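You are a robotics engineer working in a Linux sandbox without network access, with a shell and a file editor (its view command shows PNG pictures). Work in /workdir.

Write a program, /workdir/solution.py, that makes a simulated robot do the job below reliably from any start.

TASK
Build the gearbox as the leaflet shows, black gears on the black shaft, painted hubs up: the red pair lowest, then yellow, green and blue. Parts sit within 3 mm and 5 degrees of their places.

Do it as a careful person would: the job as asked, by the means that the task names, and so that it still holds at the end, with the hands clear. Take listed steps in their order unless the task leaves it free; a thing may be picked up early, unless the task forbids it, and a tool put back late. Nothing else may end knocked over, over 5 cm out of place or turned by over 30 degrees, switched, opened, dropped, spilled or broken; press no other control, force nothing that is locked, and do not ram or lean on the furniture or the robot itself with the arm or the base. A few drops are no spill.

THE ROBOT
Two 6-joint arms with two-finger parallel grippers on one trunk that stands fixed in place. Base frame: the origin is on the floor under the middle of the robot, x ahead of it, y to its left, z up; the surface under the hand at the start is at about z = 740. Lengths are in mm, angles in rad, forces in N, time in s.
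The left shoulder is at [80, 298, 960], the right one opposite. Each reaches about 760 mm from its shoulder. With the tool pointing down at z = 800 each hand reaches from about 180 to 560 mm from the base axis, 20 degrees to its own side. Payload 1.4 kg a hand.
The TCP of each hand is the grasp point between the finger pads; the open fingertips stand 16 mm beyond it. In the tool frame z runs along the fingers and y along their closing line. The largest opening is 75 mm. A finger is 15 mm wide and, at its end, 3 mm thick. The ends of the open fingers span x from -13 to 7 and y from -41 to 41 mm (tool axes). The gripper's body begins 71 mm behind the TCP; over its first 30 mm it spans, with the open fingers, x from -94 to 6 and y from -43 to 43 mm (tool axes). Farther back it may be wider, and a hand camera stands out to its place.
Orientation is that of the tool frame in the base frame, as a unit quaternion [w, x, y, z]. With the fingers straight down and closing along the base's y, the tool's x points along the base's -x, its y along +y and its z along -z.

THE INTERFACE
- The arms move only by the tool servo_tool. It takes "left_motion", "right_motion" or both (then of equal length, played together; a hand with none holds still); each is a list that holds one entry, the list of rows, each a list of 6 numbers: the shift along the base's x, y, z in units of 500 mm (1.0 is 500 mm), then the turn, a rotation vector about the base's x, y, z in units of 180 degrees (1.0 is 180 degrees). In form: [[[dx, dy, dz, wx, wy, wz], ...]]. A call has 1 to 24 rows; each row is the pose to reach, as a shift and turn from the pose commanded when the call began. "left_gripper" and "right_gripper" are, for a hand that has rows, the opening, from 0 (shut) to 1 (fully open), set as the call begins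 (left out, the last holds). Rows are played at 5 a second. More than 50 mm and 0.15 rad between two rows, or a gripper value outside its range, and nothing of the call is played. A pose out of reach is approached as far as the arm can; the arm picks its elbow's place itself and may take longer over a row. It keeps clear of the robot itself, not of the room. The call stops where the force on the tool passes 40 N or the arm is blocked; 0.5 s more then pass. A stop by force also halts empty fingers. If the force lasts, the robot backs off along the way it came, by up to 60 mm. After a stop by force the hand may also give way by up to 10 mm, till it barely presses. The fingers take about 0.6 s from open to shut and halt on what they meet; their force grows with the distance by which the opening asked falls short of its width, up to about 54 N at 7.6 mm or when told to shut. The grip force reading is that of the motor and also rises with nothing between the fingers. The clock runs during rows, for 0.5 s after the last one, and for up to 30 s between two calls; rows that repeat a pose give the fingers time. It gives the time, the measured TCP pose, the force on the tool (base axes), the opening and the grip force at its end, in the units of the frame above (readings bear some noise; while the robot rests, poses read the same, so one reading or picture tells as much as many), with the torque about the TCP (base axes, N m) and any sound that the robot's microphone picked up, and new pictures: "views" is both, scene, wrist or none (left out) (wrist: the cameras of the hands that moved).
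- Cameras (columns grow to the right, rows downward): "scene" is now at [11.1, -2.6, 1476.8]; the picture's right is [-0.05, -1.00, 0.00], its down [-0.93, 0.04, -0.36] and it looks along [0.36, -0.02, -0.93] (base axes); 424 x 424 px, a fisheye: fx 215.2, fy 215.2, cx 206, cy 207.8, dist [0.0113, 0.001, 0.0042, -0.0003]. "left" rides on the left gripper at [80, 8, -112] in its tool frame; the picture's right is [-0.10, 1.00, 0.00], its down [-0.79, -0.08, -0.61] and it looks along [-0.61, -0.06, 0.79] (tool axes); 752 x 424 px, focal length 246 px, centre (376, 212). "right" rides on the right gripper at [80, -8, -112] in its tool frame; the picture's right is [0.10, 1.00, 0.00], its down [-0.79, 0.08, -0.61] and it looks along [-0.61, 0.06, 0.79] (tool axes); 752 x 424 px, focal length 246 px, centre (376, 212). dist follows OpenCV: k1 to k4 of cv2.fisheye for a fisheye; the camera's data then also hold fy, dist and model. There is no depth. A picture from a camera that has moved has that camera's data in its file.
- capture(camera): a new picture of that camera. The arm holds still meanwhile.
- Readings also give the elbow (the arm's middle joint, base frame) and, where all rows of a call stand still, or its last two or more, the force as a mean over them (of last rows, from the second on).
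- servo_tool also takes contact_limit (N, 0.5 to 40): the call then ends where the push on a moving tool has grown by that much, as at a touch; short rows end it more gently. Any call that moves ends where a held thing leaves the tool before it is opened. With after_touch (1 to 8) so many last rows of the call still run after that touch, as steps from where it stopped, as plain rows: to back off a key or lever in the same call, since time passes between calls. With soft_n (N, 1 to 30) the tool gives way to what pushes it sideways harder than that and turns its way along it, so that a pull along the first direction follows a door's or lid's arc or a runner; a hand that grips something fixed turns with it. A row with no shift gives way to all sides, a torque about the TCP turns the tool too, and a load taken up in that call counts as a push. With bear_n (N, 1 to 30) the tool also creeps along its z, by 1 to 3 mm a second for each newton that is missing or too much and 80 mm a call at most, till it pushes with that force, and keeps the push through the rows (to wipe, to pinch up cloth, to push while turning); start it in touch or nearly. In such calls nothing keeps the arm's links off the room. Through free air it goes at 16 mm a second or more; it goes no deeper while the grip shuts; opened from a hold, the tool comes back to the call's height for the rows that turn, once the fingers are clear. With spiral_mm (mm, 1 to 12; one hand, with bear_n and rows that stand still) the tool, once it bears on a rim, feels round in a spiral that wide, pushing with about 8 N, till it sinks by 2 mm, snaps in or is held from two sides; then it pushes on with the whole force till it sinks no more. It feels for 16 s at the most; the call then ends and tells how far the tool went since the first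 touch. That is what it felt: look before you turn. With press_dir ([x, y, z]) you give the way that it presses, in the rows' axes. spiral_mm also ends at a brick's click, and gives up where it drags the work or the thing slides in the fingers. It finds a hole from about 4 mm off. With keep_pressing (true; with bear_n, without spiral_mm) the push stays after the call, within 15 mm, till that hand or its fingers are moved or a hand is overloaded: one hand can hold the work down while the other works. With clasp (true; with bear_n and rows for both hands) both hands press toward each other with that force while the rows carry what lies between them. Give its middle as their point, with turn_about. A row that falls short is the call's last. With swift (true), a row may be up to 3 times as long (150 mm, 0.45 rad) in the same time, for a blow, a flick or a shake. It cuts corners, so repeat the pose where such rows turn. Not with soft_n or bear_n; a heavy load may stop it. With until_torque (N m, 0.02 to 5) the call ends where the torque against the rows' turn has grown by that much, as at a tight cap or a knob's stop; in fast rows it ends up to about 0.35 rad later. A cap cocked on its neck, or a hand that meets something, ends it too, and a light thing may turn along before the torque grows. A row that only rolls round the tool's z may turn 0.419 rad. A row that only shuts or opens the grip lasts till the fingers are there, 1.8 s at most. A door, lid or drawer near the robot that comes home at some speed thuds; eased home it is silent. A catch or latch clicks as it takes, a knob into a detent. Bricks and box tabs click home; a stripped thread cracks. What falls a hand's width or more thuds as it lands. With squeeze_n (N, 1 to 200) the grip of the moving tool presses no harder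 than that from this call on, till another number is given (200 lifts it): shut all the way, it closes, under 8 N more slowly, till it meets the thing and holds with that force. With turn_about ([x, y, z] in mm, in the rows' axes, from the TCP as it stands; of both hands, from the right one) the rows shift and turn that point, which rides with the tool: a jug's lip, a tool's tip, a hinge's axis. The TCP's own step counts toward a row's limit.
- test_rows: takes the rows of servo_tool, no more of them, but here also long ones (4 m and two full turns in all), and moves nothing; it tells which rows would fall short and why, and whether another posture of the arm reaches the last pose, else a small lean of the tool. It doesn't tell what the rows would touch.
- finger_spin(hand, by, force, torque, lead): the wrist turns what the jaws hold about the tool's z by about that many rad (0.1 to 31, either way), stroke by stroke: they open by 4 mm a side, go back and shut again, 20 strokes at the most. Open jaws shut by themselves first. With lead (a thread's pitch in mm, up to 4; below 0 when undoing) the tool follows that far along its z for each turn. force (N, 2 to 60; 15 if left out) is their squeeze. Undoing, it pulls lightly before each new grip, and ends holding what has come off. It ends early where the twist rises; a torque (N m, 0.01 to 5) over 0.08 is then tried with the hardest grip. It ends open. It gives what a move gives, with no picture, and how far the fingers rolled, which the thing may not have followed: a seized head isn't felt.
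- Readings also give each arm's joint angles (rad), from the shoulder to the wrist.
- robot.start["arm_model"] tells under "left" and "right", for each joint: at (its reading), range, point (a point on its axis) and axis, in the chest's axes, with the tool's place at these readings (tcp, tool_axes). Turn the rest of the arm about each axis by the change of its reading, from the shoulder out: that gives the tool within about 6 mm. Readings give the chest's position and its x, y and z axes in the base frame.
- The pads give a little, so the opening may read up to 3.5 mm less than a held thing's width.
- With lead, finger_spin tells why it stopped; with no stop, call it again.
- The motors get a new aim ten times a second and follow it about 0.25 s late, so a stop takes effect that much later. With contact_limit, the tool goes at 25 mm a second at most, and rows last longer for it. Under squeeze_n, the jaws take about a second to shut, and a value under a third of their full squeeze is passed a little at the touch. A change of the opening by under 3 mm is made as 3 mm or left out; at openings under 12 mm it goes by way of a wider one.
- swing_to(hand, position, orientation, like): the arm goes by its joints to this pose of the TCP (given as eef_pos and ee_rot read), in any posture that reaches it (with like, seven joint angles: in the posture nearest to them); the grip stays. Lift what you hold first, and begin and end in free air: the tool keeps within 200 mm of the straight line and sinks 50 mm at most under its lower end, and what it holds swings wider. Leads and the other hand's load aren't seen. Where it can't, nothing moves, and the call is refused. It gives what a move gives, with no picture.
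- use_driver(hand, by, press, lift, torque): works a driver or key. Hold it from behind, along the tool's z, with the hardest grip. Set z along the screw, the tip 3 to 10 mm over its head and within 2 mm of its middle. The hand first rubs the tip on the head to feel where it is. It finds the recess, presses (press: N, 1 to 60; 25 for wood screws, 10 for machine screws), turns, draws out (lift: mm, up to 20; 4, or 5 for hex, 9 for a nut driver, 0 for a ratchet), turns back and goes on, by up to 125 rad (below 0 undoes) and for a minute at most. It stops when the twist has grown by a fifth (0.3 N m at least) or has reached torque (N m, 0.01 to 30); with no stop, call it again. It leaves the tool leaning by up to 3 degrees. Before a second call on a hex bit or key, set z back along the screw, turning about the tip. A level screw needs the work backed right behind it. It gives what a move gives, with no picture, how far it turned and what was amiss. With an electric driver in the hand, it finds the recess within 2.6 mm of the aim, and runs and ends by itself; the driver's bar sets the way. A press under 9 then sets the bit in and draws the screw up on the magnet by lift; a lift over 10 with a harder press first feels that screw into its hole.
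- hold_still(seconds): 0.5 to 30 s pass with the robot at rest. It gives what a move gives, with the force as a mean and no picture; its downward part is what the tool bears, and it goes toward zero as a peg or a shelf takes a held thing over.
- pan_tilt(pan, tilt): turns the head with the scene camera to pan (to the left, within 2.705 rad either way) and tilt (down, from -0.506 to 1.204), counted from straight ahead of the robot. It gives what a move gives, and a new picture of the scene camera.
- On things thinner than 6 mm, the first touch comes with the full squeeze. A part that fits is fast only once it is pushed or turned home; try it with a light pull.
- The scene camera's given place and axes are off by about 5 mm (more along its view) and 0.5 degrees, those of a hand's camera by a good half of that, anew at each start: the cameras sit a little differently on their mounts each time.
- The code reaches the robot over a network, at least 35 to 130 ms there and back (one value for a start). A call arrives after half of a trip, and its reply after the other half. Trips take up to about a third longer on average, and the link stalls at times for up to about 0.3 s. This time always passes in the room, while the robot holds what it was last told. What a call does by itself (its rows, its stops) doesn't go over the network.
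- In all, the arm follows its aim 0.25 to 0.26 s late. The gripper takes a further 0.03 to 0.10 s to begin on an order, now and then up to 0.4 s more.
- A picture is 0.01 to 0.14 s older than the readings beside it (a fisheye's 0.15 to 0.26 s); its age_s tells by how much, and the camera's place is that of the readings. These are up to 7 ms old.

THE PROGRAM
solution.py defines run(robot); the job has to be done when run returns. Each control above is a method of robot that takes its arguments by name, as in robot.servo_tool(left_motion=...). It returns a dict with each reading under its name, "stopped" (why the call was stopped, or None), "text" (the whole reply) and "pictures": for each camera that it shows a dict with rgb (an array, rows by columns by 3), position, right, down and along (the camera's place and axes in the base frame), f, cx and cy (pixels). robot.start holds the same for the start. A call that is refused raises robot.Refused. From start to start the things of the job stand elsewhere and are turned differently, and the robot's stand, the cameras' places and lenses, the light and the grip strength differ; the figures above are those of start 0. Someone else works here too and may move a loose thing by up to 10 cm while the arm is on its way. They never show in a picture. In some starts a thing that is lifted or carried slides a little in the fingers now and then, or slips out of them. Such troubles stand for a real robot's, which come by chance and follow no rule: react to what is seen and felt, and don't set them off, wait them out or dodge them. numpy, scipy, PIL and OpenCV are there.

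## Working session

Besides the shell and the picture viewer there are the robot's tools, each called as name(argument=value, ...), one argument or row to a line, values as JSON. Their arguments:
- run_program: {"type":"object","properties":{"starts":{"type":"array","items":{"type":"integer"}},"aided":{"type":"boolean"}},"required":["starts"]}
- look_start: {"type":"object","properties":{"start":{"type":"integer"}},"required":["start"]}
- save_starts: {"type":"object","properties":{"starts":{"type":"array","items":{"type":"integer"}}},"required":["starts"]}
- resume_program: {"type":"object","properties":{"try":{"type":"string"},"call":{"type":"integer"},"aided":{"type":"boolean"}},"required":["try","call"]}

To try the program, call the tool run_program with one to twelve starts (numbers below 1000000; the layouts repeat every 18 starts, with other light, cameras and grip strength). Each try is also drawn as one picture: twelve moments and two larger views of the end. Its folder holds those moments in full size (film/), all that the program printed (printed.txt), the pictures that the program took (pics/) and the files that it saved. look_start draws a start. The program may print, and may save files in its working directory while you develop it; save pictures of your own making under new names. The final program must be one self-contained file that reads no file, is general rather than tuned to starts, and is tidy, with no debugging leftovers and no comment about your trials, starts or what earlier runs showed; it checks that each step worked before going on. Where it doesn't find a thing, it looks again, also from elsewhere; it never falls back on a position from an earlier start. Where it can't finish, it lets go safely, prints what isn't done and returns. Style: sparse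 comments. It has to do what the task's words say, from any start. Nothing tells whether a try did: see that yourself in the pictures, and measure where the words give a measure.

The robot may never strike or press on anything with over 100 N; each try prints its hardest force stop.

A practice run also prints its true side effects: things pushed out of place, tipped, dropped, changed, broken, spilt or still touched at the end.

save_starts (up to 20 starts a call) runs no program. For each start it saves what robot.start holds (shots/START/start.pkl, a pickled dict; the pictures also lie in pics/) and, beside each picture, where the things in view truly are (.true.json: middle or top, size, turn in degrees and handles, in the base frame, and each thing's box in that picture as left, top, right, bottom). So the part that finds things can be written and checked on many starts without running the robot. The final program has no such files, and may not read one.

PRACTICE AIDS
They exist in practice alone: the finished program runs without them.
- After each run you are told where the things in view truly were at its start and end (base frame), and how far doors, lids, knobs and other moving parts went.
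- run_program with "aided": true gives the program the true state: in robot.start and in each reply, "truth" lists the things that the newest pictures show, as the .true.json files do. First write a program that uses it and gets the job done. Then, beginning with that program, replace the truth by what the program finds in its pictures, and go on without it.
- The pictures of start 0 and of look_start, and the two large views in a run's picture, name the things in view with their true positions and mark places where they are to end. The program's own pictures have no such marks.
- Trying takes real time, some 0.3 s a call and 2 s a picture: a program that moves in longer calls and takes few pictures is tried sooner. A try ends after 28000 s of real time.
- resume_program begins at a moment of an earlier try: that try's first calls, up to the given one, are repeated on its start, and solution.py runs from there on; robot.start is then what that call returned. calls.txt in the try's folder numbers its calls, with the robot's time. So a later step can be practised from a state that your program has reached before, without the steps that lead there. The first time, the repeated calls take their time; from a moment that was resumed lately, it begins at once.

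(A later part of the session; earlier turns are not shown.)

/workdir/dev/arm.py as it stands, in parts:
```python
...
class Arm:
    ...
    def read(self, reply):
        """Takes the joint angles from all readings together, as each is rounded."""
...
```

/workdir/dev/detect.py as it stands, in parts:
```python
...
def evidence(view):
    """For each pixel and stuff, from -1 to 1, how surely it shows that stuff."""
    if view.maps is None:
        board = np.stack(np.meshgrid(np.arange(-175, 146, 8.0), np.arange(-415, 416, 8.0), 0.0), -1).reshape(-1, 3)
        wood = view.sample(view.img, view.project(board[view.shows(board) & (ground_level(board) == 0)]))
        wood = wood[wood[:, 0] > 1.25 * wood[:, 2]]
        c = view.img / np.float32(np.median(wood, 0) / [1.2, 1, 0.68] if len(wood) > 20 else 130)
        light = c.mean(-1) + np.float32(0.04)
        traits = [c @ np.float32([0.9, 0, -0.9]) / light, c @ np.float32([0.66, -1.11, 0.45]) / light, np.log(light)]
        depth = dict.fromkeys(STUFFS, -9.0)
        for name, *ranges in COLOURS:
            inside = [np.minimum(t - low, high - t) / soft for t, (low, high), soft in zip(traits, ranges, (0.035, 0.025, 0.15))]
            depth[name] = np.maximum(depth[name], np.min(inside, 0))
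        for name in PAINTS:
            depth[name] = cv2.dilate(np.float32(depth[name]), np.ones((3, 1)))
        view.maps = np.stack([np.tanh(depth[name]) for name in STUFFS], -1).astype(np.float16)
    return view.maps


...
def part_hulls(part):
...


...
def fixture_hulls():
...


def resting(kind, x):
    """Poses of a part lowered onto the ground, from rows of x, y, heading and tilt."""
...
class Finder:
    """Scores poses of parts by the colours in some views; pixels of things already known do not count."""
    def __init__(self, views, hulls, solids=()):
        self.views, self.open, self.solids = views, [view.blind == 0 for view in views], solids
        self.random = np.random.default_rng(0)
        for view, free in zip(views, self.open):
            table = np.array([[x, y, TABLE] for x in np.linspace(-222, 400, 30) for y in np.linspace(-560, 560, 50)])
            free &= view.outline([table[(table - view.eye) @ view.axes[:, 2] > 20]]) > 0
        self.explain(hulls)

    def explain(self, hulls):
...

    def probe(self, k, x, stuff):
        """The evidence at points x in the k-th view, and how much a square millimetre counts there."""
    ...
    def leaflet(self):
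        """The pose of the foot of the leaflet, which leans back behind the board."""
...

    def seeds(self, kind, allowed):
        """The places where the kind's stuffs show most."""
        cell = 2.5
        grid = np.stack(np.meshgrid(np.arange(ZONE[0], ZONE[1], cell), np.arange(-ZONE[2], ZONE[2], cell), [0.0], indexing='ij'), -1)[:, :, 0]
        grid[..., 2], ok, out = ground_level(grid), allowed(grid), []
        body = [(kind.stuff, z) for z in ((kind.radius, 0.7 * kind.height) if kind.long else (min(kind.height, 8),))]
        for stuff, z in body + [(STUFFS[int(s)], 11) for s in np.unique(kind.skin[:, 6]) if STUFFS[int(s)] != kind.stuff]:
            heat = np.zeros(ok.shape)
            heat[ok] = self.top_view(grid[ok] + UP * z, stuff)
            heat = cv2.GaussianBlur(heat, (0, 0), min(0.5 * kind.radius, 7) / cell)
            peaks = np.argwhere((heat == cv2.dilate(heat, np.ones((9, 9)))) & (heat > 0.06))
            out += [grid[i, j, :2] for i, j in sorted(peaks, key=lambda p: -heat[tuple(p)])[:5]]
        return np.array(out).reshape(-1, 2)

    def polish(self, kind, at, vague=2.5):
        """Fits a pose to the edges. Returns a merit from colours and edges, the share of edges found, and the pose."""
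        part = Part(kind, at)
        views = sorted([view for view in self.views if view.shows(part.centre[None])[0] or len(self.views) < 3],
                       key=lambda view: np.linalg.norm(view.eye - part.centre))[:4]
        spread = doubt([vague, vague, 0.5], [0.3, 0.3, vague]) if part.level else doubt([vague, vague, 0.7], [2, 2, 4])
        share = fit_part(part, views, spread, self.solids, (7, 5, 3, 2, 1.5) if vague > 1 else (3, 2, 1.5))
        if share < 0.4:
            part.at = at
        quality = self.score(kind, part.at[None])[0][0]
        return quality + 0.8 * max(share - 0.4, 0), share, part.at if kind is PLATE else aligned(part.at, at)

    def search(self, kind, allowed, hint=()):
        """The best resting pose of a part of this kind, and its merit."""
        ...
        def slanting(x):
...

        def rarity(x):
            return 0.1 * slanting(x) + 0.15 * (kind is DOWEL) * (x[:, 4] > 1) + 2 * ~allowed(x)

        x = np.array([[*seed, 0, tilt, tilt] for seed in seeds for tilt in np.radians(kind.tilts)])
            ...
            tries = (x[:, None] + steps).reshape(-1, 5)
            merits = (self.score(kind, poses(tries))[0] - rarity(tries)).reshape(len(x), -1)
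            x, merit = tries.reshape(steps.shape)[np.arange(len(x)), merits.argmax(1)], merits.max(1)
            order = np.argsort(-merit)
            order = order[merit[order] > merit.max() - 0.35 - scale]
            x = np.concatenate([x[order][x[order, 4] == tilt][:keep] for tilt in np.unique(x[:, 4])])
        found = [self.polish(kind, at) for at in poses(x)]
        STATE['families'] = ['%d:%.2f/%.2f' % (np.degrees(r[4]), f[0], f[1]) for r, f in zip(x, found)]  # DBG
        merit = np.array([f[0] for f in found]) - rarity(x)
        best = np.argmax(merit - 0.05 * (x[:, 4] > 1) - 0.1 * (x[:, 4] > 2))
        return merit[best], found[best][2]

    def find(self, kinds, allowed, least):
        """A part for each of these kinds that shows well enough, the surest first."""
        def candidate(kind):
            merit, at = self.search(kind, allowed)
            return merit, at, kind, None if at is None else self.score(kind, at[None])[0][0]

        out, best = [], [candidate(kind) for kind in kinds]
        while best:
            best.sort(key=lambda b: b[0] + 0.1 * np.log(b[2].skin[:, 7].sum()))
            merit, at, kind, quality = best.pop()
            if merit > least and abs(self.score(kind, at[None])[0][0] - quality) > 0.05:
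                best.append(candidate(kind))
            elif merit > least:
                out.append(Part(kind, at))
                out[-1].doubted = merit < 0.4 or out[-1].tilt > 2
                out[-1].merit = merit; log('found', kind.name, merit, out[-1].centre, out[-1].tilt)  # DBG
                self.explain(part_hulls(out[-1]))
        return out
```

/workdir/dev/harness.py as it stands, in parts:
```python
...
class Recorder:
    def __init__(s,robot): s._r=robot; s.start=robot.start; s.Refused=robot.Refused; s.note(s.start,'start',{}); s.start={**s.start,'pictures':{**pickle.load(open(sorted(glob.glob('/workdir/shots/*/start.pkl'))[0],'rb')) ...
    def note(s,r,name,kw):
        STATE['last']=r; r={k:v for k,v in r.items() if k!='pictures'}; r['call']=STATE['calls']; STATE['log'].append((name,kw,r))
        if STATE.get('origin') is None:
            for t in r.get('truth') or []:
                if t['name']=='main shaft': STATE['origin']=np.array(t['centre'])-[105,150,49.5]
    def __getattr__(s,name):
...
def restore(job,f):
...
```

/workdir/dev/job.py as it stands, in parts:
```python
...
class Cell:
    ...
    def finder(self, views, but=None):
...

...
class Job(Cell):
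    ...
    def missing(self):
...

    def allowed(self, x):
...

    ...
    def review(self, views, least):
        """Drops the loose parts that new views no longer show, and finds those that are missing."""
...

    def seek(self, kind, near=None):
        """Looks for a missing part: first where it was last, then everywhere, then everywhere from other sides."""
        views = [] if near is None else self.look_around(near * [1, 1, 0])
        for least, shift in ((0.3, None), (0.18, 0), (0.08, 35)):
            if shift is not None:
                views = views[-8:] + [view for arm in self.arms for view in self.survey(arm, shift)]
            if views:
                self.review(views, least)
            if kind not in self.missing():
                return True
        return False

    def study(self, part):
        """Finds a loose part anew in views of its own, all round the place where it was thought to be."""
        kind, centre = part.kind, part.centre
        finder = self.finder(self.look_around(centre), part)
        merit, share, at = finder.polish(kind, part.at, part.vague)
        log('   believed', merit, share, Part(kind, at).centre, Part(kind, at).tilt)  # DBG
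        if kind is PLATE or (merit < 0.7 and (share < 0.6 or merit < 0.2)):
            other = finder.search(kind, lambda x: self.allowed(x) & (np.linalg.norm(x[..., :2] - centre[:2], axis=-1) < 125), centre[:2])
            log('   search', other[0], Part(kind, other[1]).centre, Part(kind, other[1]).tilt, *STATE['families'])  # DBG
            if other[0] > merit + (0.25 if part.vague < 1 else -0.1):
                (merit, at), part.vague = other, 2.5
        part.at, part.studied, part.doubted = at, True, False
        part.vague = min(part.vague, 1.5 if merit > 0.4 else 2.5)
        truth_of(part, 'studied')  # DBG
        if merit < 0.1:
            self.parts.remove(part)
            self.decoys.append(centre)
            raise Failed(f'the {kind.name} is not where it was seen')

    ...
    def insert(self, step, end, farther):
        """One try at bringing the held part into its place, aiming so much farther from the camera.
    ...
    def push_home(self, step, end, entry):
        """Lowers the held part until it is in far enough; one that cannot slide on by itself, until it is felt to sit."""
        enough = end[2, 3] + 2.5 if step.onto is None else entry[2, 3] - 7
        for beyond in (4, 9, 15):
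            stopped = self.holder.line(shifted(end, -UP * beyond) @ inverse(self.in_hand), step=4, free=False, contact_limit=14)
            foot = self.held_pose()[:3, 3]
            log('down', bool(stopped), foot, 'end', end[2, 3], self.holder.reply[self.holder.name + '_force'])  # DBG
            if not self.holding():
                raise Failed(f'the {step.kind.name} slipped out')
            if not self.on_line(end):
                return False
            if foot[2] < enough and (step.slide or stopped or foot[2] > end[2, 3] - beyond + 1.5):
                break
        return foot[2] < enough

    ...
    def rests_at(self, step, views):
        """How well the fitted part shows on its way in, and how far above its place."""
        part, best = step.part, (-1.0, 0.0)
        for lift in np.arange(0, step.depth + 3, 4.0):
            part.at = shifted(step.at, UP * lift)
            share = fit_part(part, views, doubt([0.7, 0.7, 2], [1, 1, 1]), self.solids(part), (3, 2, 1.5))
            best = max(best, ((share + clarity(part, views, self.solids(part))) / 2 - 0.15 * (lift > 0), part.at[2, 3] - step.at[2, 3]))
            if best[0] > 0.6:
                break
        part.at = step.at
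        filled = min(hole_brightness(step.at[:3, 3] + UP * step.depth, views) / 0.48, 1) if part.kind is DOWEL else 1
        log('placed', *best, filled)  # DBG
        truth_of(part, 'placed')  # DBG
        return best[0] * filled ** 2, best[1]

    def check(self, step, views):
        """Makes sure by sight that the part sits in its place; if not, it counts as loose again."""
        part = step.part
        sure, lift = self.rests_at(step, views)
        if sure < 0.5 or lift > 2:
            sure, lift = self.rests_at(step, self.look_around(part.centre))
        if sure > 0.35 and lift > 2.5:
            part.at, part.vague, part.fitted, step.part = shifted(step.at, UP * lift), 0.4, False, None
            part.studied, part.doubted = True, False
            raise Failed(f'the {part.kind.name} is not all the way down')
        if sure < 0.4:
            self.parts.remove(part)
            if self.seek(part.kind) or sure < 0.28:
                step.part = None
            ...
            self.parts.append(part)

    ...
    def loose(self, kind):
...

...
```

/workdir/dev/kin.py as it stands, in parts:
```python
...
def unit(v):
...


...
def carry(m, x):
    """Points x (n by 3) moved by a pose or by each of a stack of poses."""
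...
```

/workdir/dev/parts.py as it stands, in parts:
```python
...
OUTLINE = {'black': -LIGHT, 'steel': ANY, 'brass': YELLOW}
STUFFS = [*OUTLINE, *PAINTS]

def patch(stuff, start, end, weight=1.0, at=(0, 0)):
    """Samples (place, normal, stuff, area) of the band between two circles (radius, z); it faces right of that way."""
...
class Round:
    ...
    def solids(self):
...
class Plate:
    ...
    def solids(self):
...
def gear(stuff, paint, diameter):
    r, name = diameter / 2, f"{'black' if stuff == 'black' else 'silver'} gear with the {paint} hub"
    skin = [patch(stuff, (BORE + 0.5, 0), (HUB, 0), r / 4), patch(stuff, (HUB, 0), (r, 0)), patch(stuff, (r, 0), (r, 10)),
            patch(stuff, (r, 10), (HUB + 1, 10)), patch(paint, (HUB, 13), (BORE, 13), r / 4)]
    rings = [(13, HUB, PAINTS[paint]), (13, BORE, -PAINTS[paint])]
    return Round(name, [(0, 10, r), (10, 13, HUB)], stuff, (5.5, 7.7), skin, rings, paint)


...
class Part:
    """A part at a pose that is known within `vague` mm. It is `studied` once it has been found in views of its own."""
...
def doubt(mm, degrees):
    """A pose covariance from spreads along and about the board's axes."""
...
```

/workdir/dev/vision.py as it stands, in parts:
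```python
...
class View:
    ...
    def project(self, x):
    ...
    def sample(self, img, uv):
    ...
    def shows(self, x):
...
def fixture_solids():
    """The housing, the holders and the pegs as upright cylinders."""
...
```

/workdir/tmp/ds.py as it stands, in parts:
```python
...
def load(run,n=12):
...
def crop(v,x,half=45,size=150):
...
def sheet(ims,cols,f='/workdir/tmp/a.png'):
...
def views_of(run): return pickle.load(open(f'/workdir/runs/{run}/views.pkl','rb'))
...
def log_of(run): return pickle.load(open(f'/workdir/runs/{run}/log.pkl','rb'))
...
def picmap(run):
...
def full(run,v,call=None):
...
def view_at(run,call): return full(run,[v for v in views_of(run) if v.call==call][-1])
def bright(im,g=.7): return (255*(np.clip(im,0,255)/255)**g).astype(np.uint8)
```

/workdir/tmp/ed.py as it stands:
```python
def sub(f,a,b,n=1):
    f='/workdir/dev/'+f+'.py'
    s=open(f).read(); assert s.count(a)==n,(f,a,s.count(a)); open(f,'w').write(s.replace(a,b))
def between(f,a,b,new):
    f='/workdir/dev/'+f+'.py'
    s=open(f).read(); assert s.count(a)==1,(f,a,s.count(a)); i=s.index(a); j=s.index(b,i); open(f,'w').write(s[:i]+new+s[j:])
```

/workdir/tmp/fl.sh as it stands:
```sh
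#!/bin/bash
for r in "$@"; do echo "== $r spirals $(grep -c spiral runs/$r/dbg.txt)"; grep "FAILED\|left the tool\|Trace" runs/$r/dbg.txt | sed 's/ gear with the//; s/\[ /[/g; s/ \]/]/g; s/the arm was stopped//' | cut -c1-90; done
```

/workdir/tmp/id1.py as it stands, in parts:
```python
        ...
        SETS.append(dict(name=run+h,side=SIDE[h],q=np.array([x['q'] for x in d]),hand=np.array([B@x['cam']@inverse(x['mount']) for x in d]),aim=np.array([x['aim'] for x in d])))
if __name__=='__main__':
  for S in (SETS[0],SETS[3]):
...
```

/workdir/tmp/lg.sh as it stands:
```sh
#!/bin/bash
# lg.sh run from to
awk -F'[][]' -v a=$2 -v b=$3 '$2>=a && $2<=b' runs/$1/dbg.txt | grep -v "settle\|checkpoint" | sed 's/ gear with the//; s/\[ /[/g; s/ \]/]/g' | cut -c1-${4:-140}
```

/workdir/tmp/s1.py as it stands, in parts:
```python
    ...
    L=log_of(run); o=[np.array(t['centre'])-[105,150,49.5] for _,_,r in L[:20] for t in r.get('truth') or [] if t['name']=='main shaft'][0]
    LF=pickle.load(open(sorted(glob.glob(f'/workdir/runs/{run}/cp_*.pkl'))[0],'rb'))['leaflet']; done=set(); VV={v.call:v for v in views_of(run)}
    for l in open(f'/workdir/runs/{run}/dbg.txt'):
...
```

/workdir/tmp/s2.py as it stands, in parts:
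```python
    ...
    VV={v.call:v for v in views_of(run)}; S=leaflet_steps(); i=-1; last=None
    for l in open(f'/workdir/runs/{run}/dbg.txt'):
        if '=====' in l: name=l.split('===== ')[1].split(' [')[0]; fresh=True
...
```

```bash
cd /workdir; tmp/lg.sh 024_start27 318 372 130; grep "truth placed" runs/024_start27/dbg.txt | tr -s ' ' | cut -c1-60 | paste - - - ; grep -c "" runs/024_start27/dbg.txt; tmp/lg.sh 024_start27 90 135 130 | grep -v "view\|found"
```

```text
[318] gripped 38.70 40.00 [-0.57 0.17 -1.27]
[318] truth at grip [-0.1 -0.4 -0.1] [0]
[321] in hand 0.83 tilt 0.08 slid 0.00 share 0.90 [-1.01 0.86 -0.31] [-0.08 -0.01 -0.]
[321] truth in hand [1.1 -0.8 -1.6] [0]
[321] shaft top 0.49 [0.27 21.29]
[329] entered False [-0.69 21.21 108.39] [-1.1, -1.2, -0.9]
[330] down False [-0.61 20.83 73.68] end 74.00 [-1.8, 0.9, 9.0]
[332] placed 0.87 0.52 1
[332] truth placed [1. 0. -1.] [0]
[332] ===== silver blue hub [140.74 -37.19 6.82] 0.02
[332] plan right cost 0.44 pick 0.19 pitch 45.00 width 43.00 own 0.02 via None
[335] sight 0.95 share 0.79 seen 0.77 [-0.14 -0.62 -0.02]
[336] view 123 right share 0.67 [-0.2 1.67 -0.5] [0.11 0. -0.38]
[336] sight 0.54 share 0.82 seen 1.15 [-2.49 0.4 -0.24]
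[341] gripped 41.90 43.00 [-0.26 -1.34 -1.59]
[341] truth at grip [1.9 0.4 -0.1] [0]
[344] in hand 0.59 tilt 0.55 slid 0.00 share 0.44 [-0.63 -0.66 -0.6] [0.53 -0.29 -0.]
[344] truth in hand [2.1 1.7 -1.3] [1]
[344] shaft top 0.63 [-0.39 -20.34]
[352] entered False [-0.18 -20.11 102.17] [-0.1, -0.2, 0.5]
[353] down False [0.11 -20.45 73.21] end 74.00 [-3.0, -2.9, 5.1]
[355] placed 0.25 2.17 1
[355] truth placed [2. 3. -1.] [0]
[359] placed 0.35 2.38 1
[359] truth placed [2. 3. -1.] [0]
[369] found silver blue hub 0.21 [-24.9 -353.33 21.5] 90.00
[369] FAILED the silver blue hub is not in its place
[369] ===== silver blue hub [-24.9 -353.33 21.5] 90.00
[372] believed -0.02 0.00 [-24.9 -353.33 21.5] 90.00
[372] search 0.08 [-23.09 -350.3 21.5] 90.00 0:-0.27/0.00 35:0.10/0.00 90:0.08/0.00 145:0.11/0.00 180:-0.14/0.00
[372] truth studied [25.1 332.3 58.] [0]
[372] FAILED the silver blue hub is not where it was seen
[41] truth placed [ 0. 0. -1.] [0]	[56] truth placed [ 0. 0. -1.] [0]	[76] truth placed [ 0. 0. -0.5] [0]
[93] truth placed [ 0. 0. -0.5] [0]	[213] truth placed [-1. -1. -1.] [0]	[232] truth placed [ 0. 0. -1.] [0]
[251] truth placed [ 0. -2. -1.] [0]	[270] truth placed [ 0. 1. -1.] [0]	[274] truth placed [ 0. 1. -1.] [0]
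[290] truth placed [ 1. 0. -1.] [0]	[311] truth placed [ 0. 1. -1.] [0]	[332] truth placed [ 1. 0. -1.] [0]
[355] truth placed [ 2. 3. -1.] [0]	[359] truth placed [ 2. 3. -1.] [0]	
352
[90] entered False [-0.23 -21.22 29.6] [0.0, 0.2, -0.6]
[91] down False [-0.65 -21.71 12.87] end 14.00 [-0.6, 1.0, 8.7]
[93] placed 0.77 -0.12 1
[93] truth placed [0. 0. -0.5] [0]
[93] ===== black red hub [-216.82 226.68 -1.5] 90.00
[98] believed -0.38 0.00 [-216.82 226.68 -1.5] 90.00
[98] search 0.06 [-220.03 229.41 -1.5] 90.00 35:0.05/0.00 90:0.06/0.00 145:0.15/0.00 180:0.11/0.00
[98] truth studied [3. 2.6 -7.] [180]
[98] FAILED the black red hub is not where it was seen
[117] ===== black red hub [-218.15 235.13 -7.5] 180.00
[121] believed 0.15 0.00 [-218.15 235.13 -7.5] 180.00
[121] search 0.10 [-224.36 232.97 -1.28] 94.06 35:0.20/0.00 90:0.05/0.00 145:0.08/0.00 180:0.11/0.00
[121] truth studied [7.4 -1. -7.2] [180]
[121] plan left cost 5.68 pick 0.45 pitch -70.00 width 25.00 own 0.02 via [0. 0. 1. -120. 24. 0.]
[122] sight 0.10 share 0.00 seen 0.72 [0. 0. 0.]
[123] sight -0.25 share 0.00 seen 1.13 [0. 0. 0.]
[124] FAILED the arm was stopped (out of reach)
[124] ===== black red hub [-224.36 232.97 -1.28] 94.06
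[129] believed -0.04 0.00 [-224.36 232.97 -1.28] 94.06
[129] search 0.06 [-224.98 232.76 -1.33] 93.14 35:0.16/0.00 90:0.11/0.00 145:0.16/0.00 180:0.18/0.00
[129] truth studied [8. -0.8 -7.2] [180]
[129] FAILED the black red hub is not where it was seen
```

```bash
cd /workdir; grep "found\|gone" runs/024_start27/dbg.txt | head -24 | sed 's/ gear with the//' | cut -c1-70 | paste - -; cat > tmp/t.py <<'E'
import sys; sys.path.insert(0,'/workdir/tmp')
from ds import *
ims=[]
for run,x,cs in (('024_start27',[-217,232,-8],(95,98)),('023_start21',[-213,243,-8],(105,108))):
    for v in views_of(run):
        if cs[0]<=v.call<=cs[1]: ims.append(bright(crop(full(run,v),x,35,200)))
ims=ims[:6]
run='024_start27'
for v in views_of(run):
    if v.call<18 or 359<v.call<370:
        w=full(run,v)
        if w.shows(np.array([[-29,-341,45.]]))[0] and np.linalg.norm(v.eye-[-29,-341,45])<400: ims.append(bright(crop(w,[-29,-341,45],70,200)))
sheet(ims[:12],6)
E
python3 tmp/t.py
```

```text
[16] found silver green hub 1.17 [ 45.1 -190.4 6.54] 0.03	[16] found silver yellow hub 1.14 [-117.19 -168.15 6.13] 0.01
[16] found silver red hub 1.05 [ 61.08 -394.17 7.03] 0.01	[16] found black blue hub 1.08 [ 53.14 257.43 6.55] 0.04
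[16] found black green hub 0.99 [ 82.13 333.35 6.92] 0.04	[16] found ball bearing 0.99 [-104.12 176.27 5.04] 0.05
[16] found ball bearing 0.90 [-124.35 -336.43 5.25] 0.02	[16] found shift drum 0.78 [ -29.24 -341.51 45.62] 0.09
[16] found silver blue hub 0.81 [140.74 -37.19 6.82] 0.02	[16] found black yellow hub 0.84 [-172.31 68.34 6.55] 0.07
[16] found dowel pin 0.78 [-43.84 179.2 10.94] 0.05	[16] found dowel pin 0.73 [-119.25 -32.08 10.83] 0.03
[16] found black red hub 0.22 [-216.82 226.68 -1.5 ] 90.00	[117] found black red hub 0.31 [-218.15 235.13 -7.5 ] 180.00
[148] found black red hub 0.34 [-215.62 234.77 -7.5 ] 180.00	[369] found silver blue hub 0.21 [ -24.9 -353.33 21.5 ] 90.00
[412] found silver blue hub 0.15 [ -29.59 -352.72 21.5 ] 90.00	[455] found silver blue hub 0.11 [ -28.99 -353.17 21.5 ] 90.00
[488] found silver blue hub 0.20 [ -28.56 -353.64 21.5 ] 90.00	
```

View /workdir/tmp/a.png

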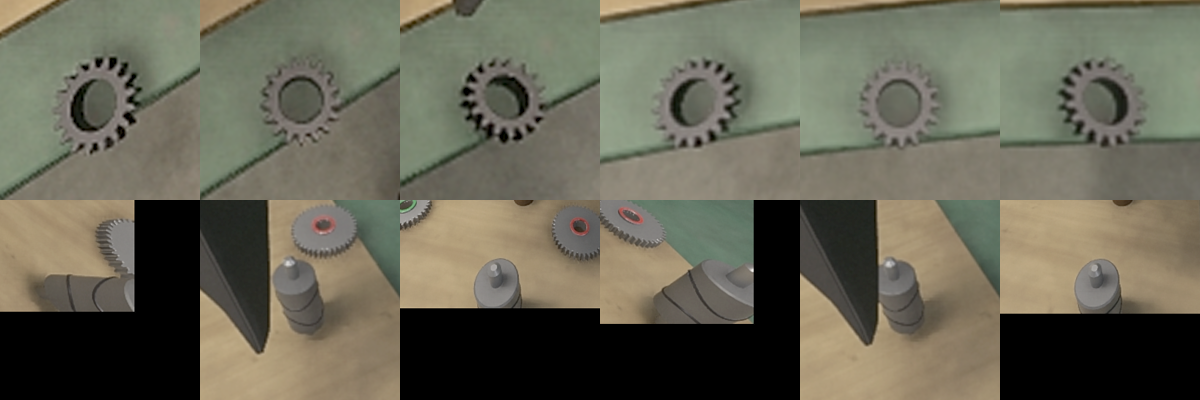

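```bash
cd /workdir/tmp; python3 - <<'E'
from ed import *
sub('parts',"rings = [(13, HUB, PAINTS[paint]), (13, BORE, -PAINTS[paint])]","rings = [(13, HUB, PAINTS[paint]), (13, BORE, -PAINTS[paint]), (0, BORE, ANY)]")
sub('detect',"self.views, self.open, self.solids = views, [view.blind == 0 for view in views], solids","self.views, self.open, self.solids = views, [view.blind == 0 for view in views], list(solids)")
sub('detect',"""        def rarity(x):
            return 0.1 * slanting(x) + 0.15 * (kind is DOWEL) * (x[:, 4] > 1) + 2 * ~allowed(x)
""","""        def rarity(x):
            return 0.1 * slanting(x) + 0.15 * (kind is DOWEL) * (x[:, 4] > 1) + 2 * (self.taken(x) | ~allowed(x))
""")
sub('detect',"""    def seeds(self, kind, allowed):""","""    def taken(self, x):
        \"\"\"Which places lie within a thing already known.\"\"\"
        discs = np.array([[*(foot + axis * h / 2)[:2], r] for foot, axis, r, h in self.solids]).reshape(-1, 3)
        return np.any(np.linalg.norm(x[:, None, :2] - discs[:, :2], axis=-1) < discs[:, 2] + 3, 1)

    def seeds(self, kind, allowed):""")
sub('detect',"                self.explain(part_hulls(out[-1]))\n","                self.explain(part_hulls(out[-1]))\n                self.solids += out[-1].solids()\n")
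sub('job',"def seek(self, kind, near=None):","def seek(self, kind, near=None, floor=0.0):")
sub('job',"                self.review(views, least)\n            if kind","                self.review(views, max(least, floor))\n            if kind")
sub('job',"if self.seek(part.kind) or sure < 0.28:","if self.seek(part.kind, floor=0.45) or sure < 0.28:")
sub('job',"""        part, best = step.part, (-1.0, 0.0)
""","""        part, best = step.part, (-1.0, 0.0)
        play = 0.7 + 0.02 * step.at[2, 3] * bool(step.onto)
""")
sub('job',"doubt([0.7, 0.7, 2], [1, 1, 1]), self.solids(part), (3, 2, 1.5))","doubt([play, play, 1.5], [1, 1, 1]), self.solids(part), (2 + 2 * play, 3, 2, 1.5))")
E
cd ..; cat > tmp/chk.py <<'E'
import sys,time; sys.path.insert(0,'/workdir/tmp')
from ds import *
import re,builtins,job as J
class R: start=pickle.load(open(sorted(glob.glob('/workdir/shots/*/start.pkl'))[0],'rb')); Refused=Exception
def lastcp(run,call):
    return max((f for f in glob.glob(f'runs/{run}/cp_*.pkl') if int(f.split('cp_')[1][:-4])<=call),key=lambda f:int(f.split('cp_')[1][:-4]))
builtins.log=lambda *a:None; builtins.truth_of=lambda *a:None
if __name__=='__main__':
  for run in sys.argv[1:]:
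    t=open(f'runs/{run}/dbg.txt').read(); V={v.call:v for v in views_of(run)}
    calls=[int(m) for m in re.findall(r'\[(\d+)\] placed',t)]; hov=[int(m) for m in re.findall(r'\[(\d+)\] in hand',t)]
    pos=[];neg=[];seen=set()
    for c in calls:
        job=Job(R); restore(job,lastcp(run,c-1))
        st=[s for s in job.steps if not s.part][0]; k=job.steps.index(st)
        if k in seen: continue
        seen.add(k); p=job.loose(st.kind); 
        if not p: continue
        p=p[0]; st.part=p
        pos.append('%.2f%s'%((r:=job.rests_at(st,[view_at(run,c)]))[0],'^' if r[1]>2 else ''))
        h=max(x for x in hov if x<c); st.depth=0.1 if st.kind is not DOWEL else st.depth
        neg.append('%.2f'%job.rests_at(st,[view_at(run,h)])[0])
    print(run,'+',' '.join(pos)); print(' '*len(run),'-',' '.join(neg))
E
python3 tmp/chk.py 024_start27 024_start30 024_start32 023_start24 023_start21
```

```text
024_start27 + 0.75 0.74 0.62 0.77 0.90 0.54 0.93 0.48 0.93 0.59 0.93 0.42
            - 0.17 0.21 0.46 0.53 0.20 0.12 0.10 0.01 0.03 0.01 0.01 0.00
024_start30 + 0.72 0.70 0.53 0.65 0.93 0.72 0.81 0.72 0.86 0.63 0.84 0.71 0.66 0.57 0.65 0.60 0.66 0.75
            - 0.14 0.22 0.40 0.46 0.19 0.11 0.03 0.01 0.02 0.00 0.00 0.00 0.23 0.18 0.32 0.29 0.11 0.16
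024_start32 + 0.81 0.74 0.61 0.80 0.90 0.63 0.95 0.68 0.94 0.60 0.93 0.69 0.79 0.67 0.66 0.58 0.60 0.76
            - 0.26 0.26 0.41 0.53 0.16 0.15 0.02 0.01 0.08 0.01 0.02 0.00 0.22 0.21 0.31 0.24 0.01 0.18
023_start24 + 0.76 0.75 0.62 0.76 0.80 0.65 0.93 0.67 0.95 0.67 0.95 0.80 0.81 0.72 0.72 0.53 0.02 0.78
            - 0.19 0.19 0.45 0.53 0.18 0.15 0.10 0.00 0.10 0.00 0.01 -0.00 0.20 0.13 0.38 0.28 0.03 0.12
023_start21 + 0.76 0.76 0.56 0.76 0.76 0.67 0.93 0.66 0.92 0.66 0.94 0.70 0.80 0.71 0.75 0.54 0.68 0.77
            - 0.22 0.23 0.62 0.54 0.18 0.16 0.08 -0.00 0.10 0.00 0.01 0.01 0.25 0.25 0.36 0.18 0.04 0.14
```

```bash
cd /workdir; cat > tmp/t.py <<'E'
import sys; sys.path.insert(0,'/workdir/tmp')
from chk import *
builtins.log=print
for run,cs in (('024_start27',(95,98)),('024_start27',(118,121)),('024_start27',(126,129)),('023_start21',(105,108)),('024_start27',(1,17)),('023_start21',(1,17))):
    job=Job(R); restore(job,lastcp(run,max(cs[0],17)))
    V=[full(run,v) for v in views_of(run) if cs[0]<=v.call<=cs[1]]
    p=job.loose(BLACK_GEARS[0])[0]
    m,at=job.finder(V,p).search(p.kind,job.allowed)
    print(run,len(V),round(m,2),Part(p.kind,at).centre,Part(p.kind,at).tilt,*STATE['families'])
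E
python3 tmp/t.py
```

```text
024_start27 3 0.13 [-217.4   232.73   -1.02] 105.56825695141728 35:0.23/0.27 90:-0.08/0.56 145:0.09/0.68 180:0.23/1.00Traceback (most recent call last):
  File "/workdir/tmp/t.py", line 7, in <module>
    p=job.loose(BLACK_GEARS[0])[0]
      ~~~~~~~~~~~~~~~~~~~~~~~~~^^^
IndexError: list index out of range
```

```bash
cd /workdir; cat > tmp/t.py <<'E'
import sys; sys.path.insert(0,'/workdir/tmp')
from chk import *
for run,x,cs in (('024_start27',[-217,232,-8],(1,98)),('023_start21',[-213,243,-8],(1,108))):
    V=[full(run,v) for v in views_of(run) if v.call<17 or cs[1]-3<=v.call<=cs[1]]
    F=Finder(V,fixture_hulls(),fixture_solids()); k=BLACK_GEARS[0]
    m,s,at=F.polish(k,resting(k,np.array([[*x[:2],0,np.pi]]))[0]); print(run,m,s,at[:3,3])
    S=np.r_[k.skin,k.halo]; X=carry(at,S[:,:3]); N=S[:,3:6]@at[:3,:3].T
    for i,v in enumerate(V):
        if not v.shows(at[None,:3,3])[0]: continue
        face=(N[:,2]>.9); side=(np.abs(N[:,2])<.1)&(np.sum(unit(v.eye-X)*N,1)>.2)&(np.arange(len(S))<len(k.skin)); halo=np.arange(len(S))>=len(k.skin)
        o=[]
        for sel in (face,side,halo):
            for st in ('black','steel'):
                f,w=F.probe(i,X[sel],STUFFS.index(st)); o.append((f@w)/(w.sum()+1e-6))
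        print('  ',v.call,int(np.degrees(np.arccos(unit(v.eye-at[:3,3])[2]))),np.array(o),np.median(v.sample(v.img,v.project(X[face])),0))
E
python3 tmp/t.py
```

```text
024_start27 0.26632329218111284 0.9027777777777778 [-217.64  232.29   -1.1 ]
   5 56 [ 0.4   0.46  0.9  -1.   -0.33 -0.73] [54.4  54.03 51.84]
   6 54 [ 0.23  0.33  0.99 -0.77 -0.23 -0.87] [52.25 51.68 48.67]
   96 17 [-0.52  0.73  0.92 -0.48 -0.99 -0.42] [93.44 88.66 81.78]
   97 6 [-0.26  0.9   0.    0.   -0.99 -0.49] [81.11 75.18 70.67]
   98 23 [-0.22  0.71  0.84 -0.72 -0.99 -0.7 ] [80.6  76.43 70.28]
023_start21 -0.10585515280743318 0.7291666666666666 [-213.94  243.6    -1.28]
   5 50 [-0.99  0.92 -1.    0.96 -0.99  0.93] [134.99 132.45 112.35]
   5 60 [ 0.37  0.65  0.89 -0.81 -0.09 -0.72] [60.32 61.37 56.6 ]
   106 18 [-0.4   0.88 -0.08 -0.21 -0.99 -0.67] [96.27 93.16 86.34]
   107 5 [-0.41  0.95  0.    0.   -0.99 -0.6 ] [94.33 90.08 83.84]
   108 21 [-0.24  0.83 -0.11 -0.38 -1.   -0.86] [85.4  81.88 76.31]
```

```bash
cd /workdir/tmp; python3 - <<'E'
from ed import *
sub('parts',"STUFFS = [*OUTLINE, *PAINTS]","# Seen square on, the bare face of a black gear shines grey: that is its sheen.\nSTUFFS = [*OUTLINE, *PAINTS, 'sheen']")
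sub('parts',"""    skin = [patch(stuff, (BORE + 0.5, 0), (HUB, 0), r / 4), patch(stuff, (HUB, 0), (r, 0)), patch""","""    back = 'sheen' if stuff == 'black' else stuff
    skin = [patch(back, (BORE + 0.5, 0), (HUB, 0), r / 4), patch(back, (HUB, 0), (r, 0)), patch""")
sub('detect',"""        view.maps = np.stack([np.tanh(depth[name]) for name in STUFFS], -1).astype(np.float16)""",
"""        depth['sheen'] = np.maximum(depth['black'], np.minimum(depth['steel'], 0.45))
        view.maps = np.stack([np.tanh(depth[name]) for name in STUFFS], -1).astype(np.float16)""")
sub('detect',"""        best = np.argmax(merit - 0.05 * (x[:, 4] > 1) - 0.1 * (x[:, 4] > 2))""","""        upright = np.array([f[2][2, 2] for f in found])
        best = np.argmax(merit - 0.05 * (upright < 0.5) - 0.1 * (upright < -0.5) * (kind.paint is not None))""")
E
cd ..; cat > tmp/t.py <<'E'
import sys; sys.path.insert(0,'/workdir/tmp')
from chk import *
for run,cs in (('024_start27',(95,98)),('024_start27',(118,121)),('024_start27',(126,129)),('023_start21',(105,108)),('024_start27',(1,17)),('023_start21',(1,17))):
    job=Job(R); restore(job,lastcp(run,94))
    V=[full(run,v) for v in views_of(run) if cs[0]<=v.call<=cs[1]]
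    p=job.loose(BLACK_GEARS[0])[0]
    m,at=job.finder(V,p).search(p.kind,job.allowed)
    print(run,len(V),round(m,2),Part(p.kind,at).centre,int(Part(p.kind,at).tilt),*STATE['families'])
E
python3 tmp/t.py; cat tmp/d3.py | head -40
```

```text
024_start27 3 0.88 [-217.66  232.32   -7.45] 179 35:0.25/0.56 90:0.14/0.23 145:0.90/1.00 180:0.88/1.00
024_start27 3 0.87 [-217.66  232.29   -7.6 ] 179 35:0.25/0.60 90:0.12/0.31 145:0.87/1.00 180:0.87/1.00
024_start27 3 0.89 [-217.69  232.15   -7.65] 179 35:0.34/0.59 90:0.00/0.71 145:0.89/0.98 180:0.89/1.00
023_start21 3 0.8 [-213.93  243.58   -7.84] 179 35:0.24/0.47 90:0.10/0.33 145:0.79/0.92 180:0.80/0.94
024_start27 13 0.64 [-217.53  232.26   -7.6 ] 179 35:0.16/0.06 90:0.12/0.43 145:0.57/0.56 180:0.64/0.76
023_start21 13 0.52 [-214.13  244.24   -7.84] 179 0:0.08/0.13 35:0.15/0.14 90:0.26/0.31 145:0.41/0.50 180:0.52/0.61
# d3.py start:kindidx ...   crops of survey views, families
import sys,time; sys.path.insert(0,'/workdir/tmp')
from ds import *
from detect import *
builtins.log=lambda *a:None
def zone(x): return (x[...,0]>ZONE[0])&(x[...,0]<ZONE[1])&(abs(x[...,1])<ZONE[2])
ims=[]
for a in sys.argv[1:]:
    st,nm=a.split(':'); run=[r for r in RUNS if r.split('start')[1]==st][0]
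    V,T=load(run); k=[k for k in KINDS.values() if k.name[:2]+(k.paint or '')[:1]==nm][0]; t=[t for t in T if t.kind is k][0]
    F=Finder(V,fixture_hulls(),fixture_solids()); F.explain([leaflet_hull(F.leaflet())])
    m,at=F.search(k,zone,t.true[:2]); p=Part(k,at); print(a,t.true,t.ttilt,'->',p.centre,round(p.tilt),STATE['families'])
    W=sorted([v for v in V if v.shows(t.true[None])[0]],key=lambda v:np.linalg.norm(v.eye-t.true))[:3]
    for v in (W*3)[:3]:
        ims.append(bright(crop(v,t.true,40,150)))
    for v,st in zip([W[0],W[0],(W*2)[1]],(k.stuff,k.paint or k.stuff,k.paint or k.stuff)):
        w=copy.copy(v); w.img=np.repeat((evidence(v)[...,STUFFS.index(st),None].astype(np.float32)+1)*127,3,-1); w.img[~F.open[V.index(v)]]*=[.4,.4,1]; w.img[~F.open[V.index(v)],2]=150
        ims.append(crop(w,t.true,40,150))
sheet(ims,6)
```

```bash
cd /workdir; cat > tmp/stock.py <<'E'
import sys; sys.path.insert(0,'/workdir/tmp')
from chk import *
for run in sys.argv[1:]:
    job=Job(R); V=[full(run,v) for v in views_of(run)[:12]]
    if V[0].call==V[1].call:
        M=sorted(picmap(run)); V=[full(run,v,c) for v,c in zip(views_of(run)[:12],M)]
    t0=time.time()
    job.leaflet = Finder(V, fixture_hulls()).leaflet(); finder=job.finder(V)
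    job.parts = [Part(kind, at, 0.4) for kind, at in HOLDERS if finder.polish(kind, at, 0.4)[0] > 0.15]
    n=len(job.parts)
    job.parts += job.finder(V).find(job.missing(), job.allowed, 0.1)
    T=[t for _,_,r in log_of(run)[:17] for t in r.get('truth') or []]
    o=np.array([t['centre'] for t in T if t['name']=='main shaft'][0])-[105,150,49.5]
    out=[]
    for p in job.parts[n:]:
        c=[t for t in T if NAMES.get(t['name'],t['name'])==p.kind.name]
        if not c: out.append(f'{p.kind.name} no truth {p.merit:.2f}'); continue
        t=min(c,key=lambda t:np.linalg.norm(t['centre']-o-p.centre)); e=np.linalg.norm(t['centre']-o-p.centre); tilt=([v for k,v in t.items() if 'tilt' in k or 'tip' in k]+[0])[0]
        if e>2.5 or abs(tilt-p.tilt)>8 or p.merit<.4: out.append(f"{p.kind.name.replace(' gear with the','')} err {e:.1f} tilt {p.tilt:.0f}/{tilt} m {p.merit:.2f}")
    print(run,n,'%ds'%(time.time()-t0),'missing',[k.name for k in job.missing()],out,flush=True)
E
export OPENBLAS_NUM_THREADS=1; python3 tmp/stock.py 023_start21 023_start22 023_start23 023_start29 023_start33 024_start20 024_start24 > tmp/o1 2>&1 & python3 tmp/stock.py 024_start26 024_start27 024_start30 024_start31 024_start32 024_start35 > tmp/o2 2>&1; wait; cat tmp/o1 tmp/o2
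```

```text
023_start21 5 42s missing [] ['dowel pin err 1.0 tilt 0/0 m 0.35']
023_start22 5 45s missing [] ['silver blue hub err 2.9 tilt 156/24 m 0.72']
023_start23 5 35s missing [] []
023_start29 5 39s missing [] []
023_start33 5 37s missing [] []
024_start20 5 43s missing [] ['black blue hub err 1.4 tilt 26/27 m 0.39']
024_start24 5 36s missing [] []
024_start26 5 37s missing [] []
024_start27 5 46s missing [] []
024_start30 5 43s missing [] []
024_start31 5 41s missing [] []
024_start32 5 34s missing [] []
024_start35 5 36s missing [] []
```

```bash
cd /workdir/tmp; python3 - <<'E'
from ed import *
sub('job',"        if kind is PLATE or (merit < 0.7 and (share < 0.6 or merit < 0.2)):","        if kind is PLATE or part.tilt > 5 or (merit < 0.7 and (share < 0.6 or merit < 0.2)):")
E
cd ..; cat > tmp/study.py <<'E'
import sys; sys.path.insert(0,'/workdir/tmp')
from chk import *
for run in sys.argv[1:]:
    t=open(f'runs/{run}/dbg.txt').read().split('\n'); VV=views_of(run)
    for i,l in enumerate(t):
        if 'believed' not in l: continue
        c=int(l[1:l.index(']')]); hd=[x for x in t[:i] if '=====' in x][-1]; c0=int(hd[1:hd.index(']')]); name=hd.split('===== ')[1].split(' [')[0]
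        tr=[x for x in t[i:i+3] if 'truth studied' in x]
        job=Job(R); restore(job,lastcp(run,c0)); ps=job.loose(KINDS[name])
        if not ps: continue
        cen=np.array(hd.split('[')[2].split(']')[0].split(),float); p=min(ps,key=lambda p:np.linalg.norm(p.centre-cen))
        V=[full(run,v) for v in VV if c0<v.call<=c][-3:]; job.look_around=lambda x:V
        T=[r.get('truth') for _,_,r in log_of(run)[:c+1] if r.get('truth')][-1]
        try: job.study(p)
        except Failed as e: print('   ',e)
        T=[x for x in T if NAMES.get(x['name'],x['name'])==name]
        if T:
            x=min(T,key=lambda x:np.linalg.norm(x['centre']-STATE['origin']-p.centre)); tilt=([v for k,v in x.items() if 'tilt' in k or 'tip' in k]+[0])[0]
            e=np.linalg.norm(x['centre']-STATE['origin']-p.centre)
            if e>1.8 or abs(p.tilt-tilt)>5: print(run,c,name.replace(' gear with the',''),'err %.1f tilt %.0f/%d'%(e,p.tilt,tilt),*STATE.get('families',[]),flush=True)
            else: print('.',end='')
E
export OPENBLAS_NUM_THREADS=1; python3 tmp/study.py 023_start21 023_start22 023_start23 023_start29 023_start33 024_start20 024_start24 > tmp/o1 2>&1 & python3 tmp/study.py 024_start26 024_start30 024_start31 024_start32 024_start35 018_start10 018_start19 > tmp/o2 2>&1; wait; cat tmp/o1 tmp/o2
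```

```text
.......023_start22 266 silver blue hub err 6.1 tilt 147/24 0:0.51/0.42 35:0.65/0.19 145:0.92/0.91 180:0.88/0.81
.023_start23 148 black yellow hub err 1.0 tilt 38/44 0:0.71/0.51 35:0.67/0.48
.023_start23 295 silver blue hub err 1.2 tilt 32/37 0:1.16/0.82 35:1.12/0.77 145:0.59/0.51
....023_start33 149 black yellow hub err 1.8 tilt 36/44 0:0.76/0.58 35:0.80/0.61
...........    the silver gear with the red hub is not where it was seen
024_start35 150 silver red hub err 214.5 tilt 0/14 0:0.00/0.00 35:0.00/0.00 90:0.00/0.00 145:0.00/0.00 180:0.00/0.00
018_start10 149 black yellow hub err 2.0 tilt 36/44 0:0.84/0.64 35:0.81/0.65 90:0.17/0.40 145:0.42/0.38
.018_start10 335 shift drum err 3.4 tilt 90/90 90:1.00/0.70
    the end plate is not where it was seen
    the end plate is not where it was seen
...018_start19 225 silver green hub err 7.5 tilt 141/27 0:0.55/0.27 35:0.62/0.36 145:0.77/0.78 180:0.75/0.79
..    the end plate is not where it was seen
```

```bash
cd /workdir; cat > tmp/t.py <<'E'
import sys; sys.path.insert(0,'/workdir/tmp')
from chk import *
ims=[]
for run,c,name in (('023_start22',266,'smallest silver gear'),('018_start19',225,'small silver gear')):
    job=Job(R); restore(job,lastcp(run,c-5))
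    T=[t for _,_,r in log_of(run)[:c+1] for t in r.get('truth') or [] if t['name']==name][-1]; x=T['centre']-STATE['origin']; print(x)
    V=[full(run,v) for v in views_of(run) if v.call<=c][-3:]
    for v in V: ims.append(bright(crop(v,x,35,200)))
sheet(ims,6)
E
python3 tmp/t.py; tmp/lg.sh 023_start22 262 268;  tmp/lg.sh 018_start19 221 227; tmp/lg.sh 024_start35 146 151
```

```text
[ 165.  -361.    -0.5]
[ 160.  -341.     1.5]
[263] view 68 right share 0.88 [-5.69 -3.56 -2.15] [0.39 -0.93 0.57]
[266] believed 0.47 0.36 [161.93 -360.17 1.41] 25.67
[266] search 0.55 [161.27 -360.13 4.03] 36.57 0:0.51/0.42 35:0.65/0.19 145:0.67/0.00 180:0.63/0.00
[266] truth studied [3.7 -0.9 -4.5] [24]
[266] plan right cost 7.51 pick 2.64 pitch 85.00 width 43.00 own 0.02 via [0. 0. 1. -144.5 -294.5 0.]
[267] sight 0.15 share 0.29 seen 0.29 [0. 0. 0.]
[268] sight 0.32 share 0.00 seen 0.69 [0. 0. 0.]
[222] view 64 right share 0.69 [0.08 -0.04 0.04] [0.02 -0.03 -0.04]
[222] found silver green hub 0.48 [151.83 -337.79 6.81] 40.26
[222] ===== silver green hub [151.83 -337.79 6.81] 40.26
[225] believed 0.37 0.22 [151.83 -337.79 6.81] 40.26
[225] search 0.53 [152.01 -339.45 5.98] 39.58 0:0.53/0.25 35:0.59/0.35 145:0.56/0.00 180:0.52/0.00
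[225] truth studied [8. -1.5 -4.5] [27]
[225] plan right cost 4.46 pick 0.22 pitch 75.00 width 47.00 own 0.02 via [0. 0. 1. -130.5 61.5 0.]
[226] sight 0.24 share 0.21 seen 0.72 [0. 0. 0.]
[227] sight 0.54 share 0.00 seen 0.41 [0. 0. 0.]
[150] believed 1.18 0.83 [12.89 -117.76 12.85] 12.67
[150] truth studied [0.1 -0.2 -0.3] [14]
[150] plan right cost 3.25 pick 0.17 pitch 10.00 width 58.00 own 0.02 via [0. 0. 1. -126. -60. 0.]
[151] sight 1.29 share 1.00 seen 1.44 [-0.02 0.09 -0.04]
```

View /workdir/tmp/a.png

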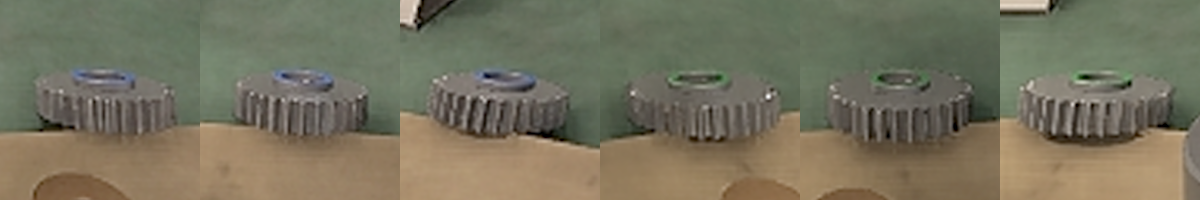

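```bash
cd /workdir/tmp; python3 - <<'E'
from ed import *
sub('detect',"""        return quality + 0.8 * max(share - 0.4, 0), share,""","""        credit = 0.4 if kind.paint and part.tilt > 90 else 0.8
        return quality + credit * max(share - 0.4, 0), share,""")
sub('job',"        for beyond in (4, 9, 15):","        for beyond in (0 if step.onto else 4, 9, 15):")
E
cd ..; export OPENBLAS_NUM_THREADS=1; python3 tmp/study.py 023_start21 023_start22 > tmp/o1 2>&1 & python3 tmp/study.py 018_start19 > tmp/o2 2>&1; python3 tmp/stock.py 023_start22 >> tmp/o2;  wait; cat tmp/o1 tmp/o2; grep -h "down" runs/024_*/dbg.txt | awk '{print}' | grep "end 87.00" | cut -c1-80 | head -8
```

```text
.......023_start22 266 silver blue hub err 6.1 tilt 147/24 0:0.51/0.42 35:0.65/0.19 145:0.72/0.91 180:0.71/0.81
....018_start19 225 silver green hub err 9.2 tilt 40/27 0:0.55/0.27 35:0.62/0.36 145:0.62/0.78 180:0.60/0.79
..    the end plate is not where it was seen
023_start22 5 43s missing [] ['silver blue hub err 2.9 tilt 156/24 m 0.58']
```

```bash
cd /workdir/tmp; python3 - <<'E'
from ed import *
sub('parts',"# Seen square on, the bare face of a black gear shines grey: that is its sheen.\nSTUFFS = [*OUTLINE, *PAINTS, 'sheen']","STUFFS = [*OUTLINE, *PAINTS, 'bare steel', 'bare black']")
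sub('parts',"    back = 'sheen' if stuff == 'black' else stuff\n","    back = 'bare ' + stuff\n")
sub('detect',"""        depth['sheen'] = np.maximum(depth['black'], np.minimum(depth['steel'], 0.45))
""","""        # A gear's back has no paint near it; that of a black one may shine grey.
        unpainted = -np.max([depth[name] for name in PAINTS], 0)
        depth['bare steel'] = np.minimum(depth['steel'], unpainted)
        depth['bare black'] = np.minimum(np.maximum(depth['black'], np.minimum(depth['steel'], 0.45)), unpainted)
""")
sub('detect',"""        for stuff, z in body + [(STUFFS[int(s)], 11) for s in np.unique(kind.skin[:, 6]) if STUFFS[int(s)] != kind.stuff]:""",
"""        for stuff, z in body + [(STUFFS[int(s)], 11) for s in np.unique(kind.skin[:, 6]) if STUFFS[int(s)] not in (kind.stuff, 'bare steel')]:""")
sub('detect',"""        merit = np.array([f[0] for f in found]) - rarity(x)
        upright = np.array([f[2][2, 2] for f in found])
        best = np.argmax(merit - 0.05 * (upright < 0.5) - 0.1 * (upright < -0.5) * (kind.paint is not None))""","""        merit, upright = np.array([f[0] for f in found]) - rarity(x), np.array([f[2][2, 2] for f in found])
        best = np.argmax(merit - 0.05 * (upright < 0.5) - 0.15 * (upright < -0.5) * (kind.paint is not None))""")
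E
cd ..; export OPENBLAS_NUM_THREADS=1; sed -i 's/if e>1.8 or abs/if e>1.8 or tilt>90 or abs/' tmp/study.py; python3 tmp/study.py 023_start21 023_start22 024_start27 > tmp/o1 2>&1 & python3 tmp/study.py 018_start19 > tmp/o2 2>&1; python3 tmp/stock.py 023_start22 024_start27 >> tmp/o2;  wait; cat tmp/o1 tmp/o2
```

```text
023_start21 108 black red hub err 1.3 tilt 180/180 35:0.17/0.59 90:0.10/0.58 145:0.60/0.94 180:0.61/0.94
023_start21 115 black red hub err 1.2 tilt 180/180 35:0.23/0.53 90:0.26/0.25 145:0.59/0.89 180:0.63/0.97
.....023_start22 266 silver blue hub err 5.9 tilt 37/24 0:0.51/0.42 35:0.65/0.19 145:0.69/0.89 180:0.70/0.83
..024_start27 98 black red hub err 1.3 tilt 180/180 35:0.24/0.39 90:0.13/0.24 145:0.65/1.00 180:0.64/1.00
024_start27 129 black red hub err 1.1 tilt 180/180 35:0.32/0.64 90:0.21/0.21 145:0.65/0.98 180:0.64/1.00
..    the silver gear with the blue hub is not where it was seen
024_start27 372 silver blue hub err 342.6 tilt 90/0 0:-0.37/0.00 35:0.03/0.00 90:-0.01/0.00 145:-0.06/0.40 180:-0.15/0.11
024_start27 503 silver blue hub err 344.8 tilt 90/0 35:0.65/0.30 90:0.68/0.36 145:0.59/0.42 180:0.55/0.31
...018_start19 225 silver green hub err 9.2 tilt 40/27 0:0.55/0.27 35:0.62/0.36 145:0.62/0.78 180:0.40/0.91
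..    the end plate is not where it was seen
023_start22 5 32s missing [] ['silver blue hub err 8.9 tilt 34/24 m 0.40']
024_start27 5 43s missing [] []
```

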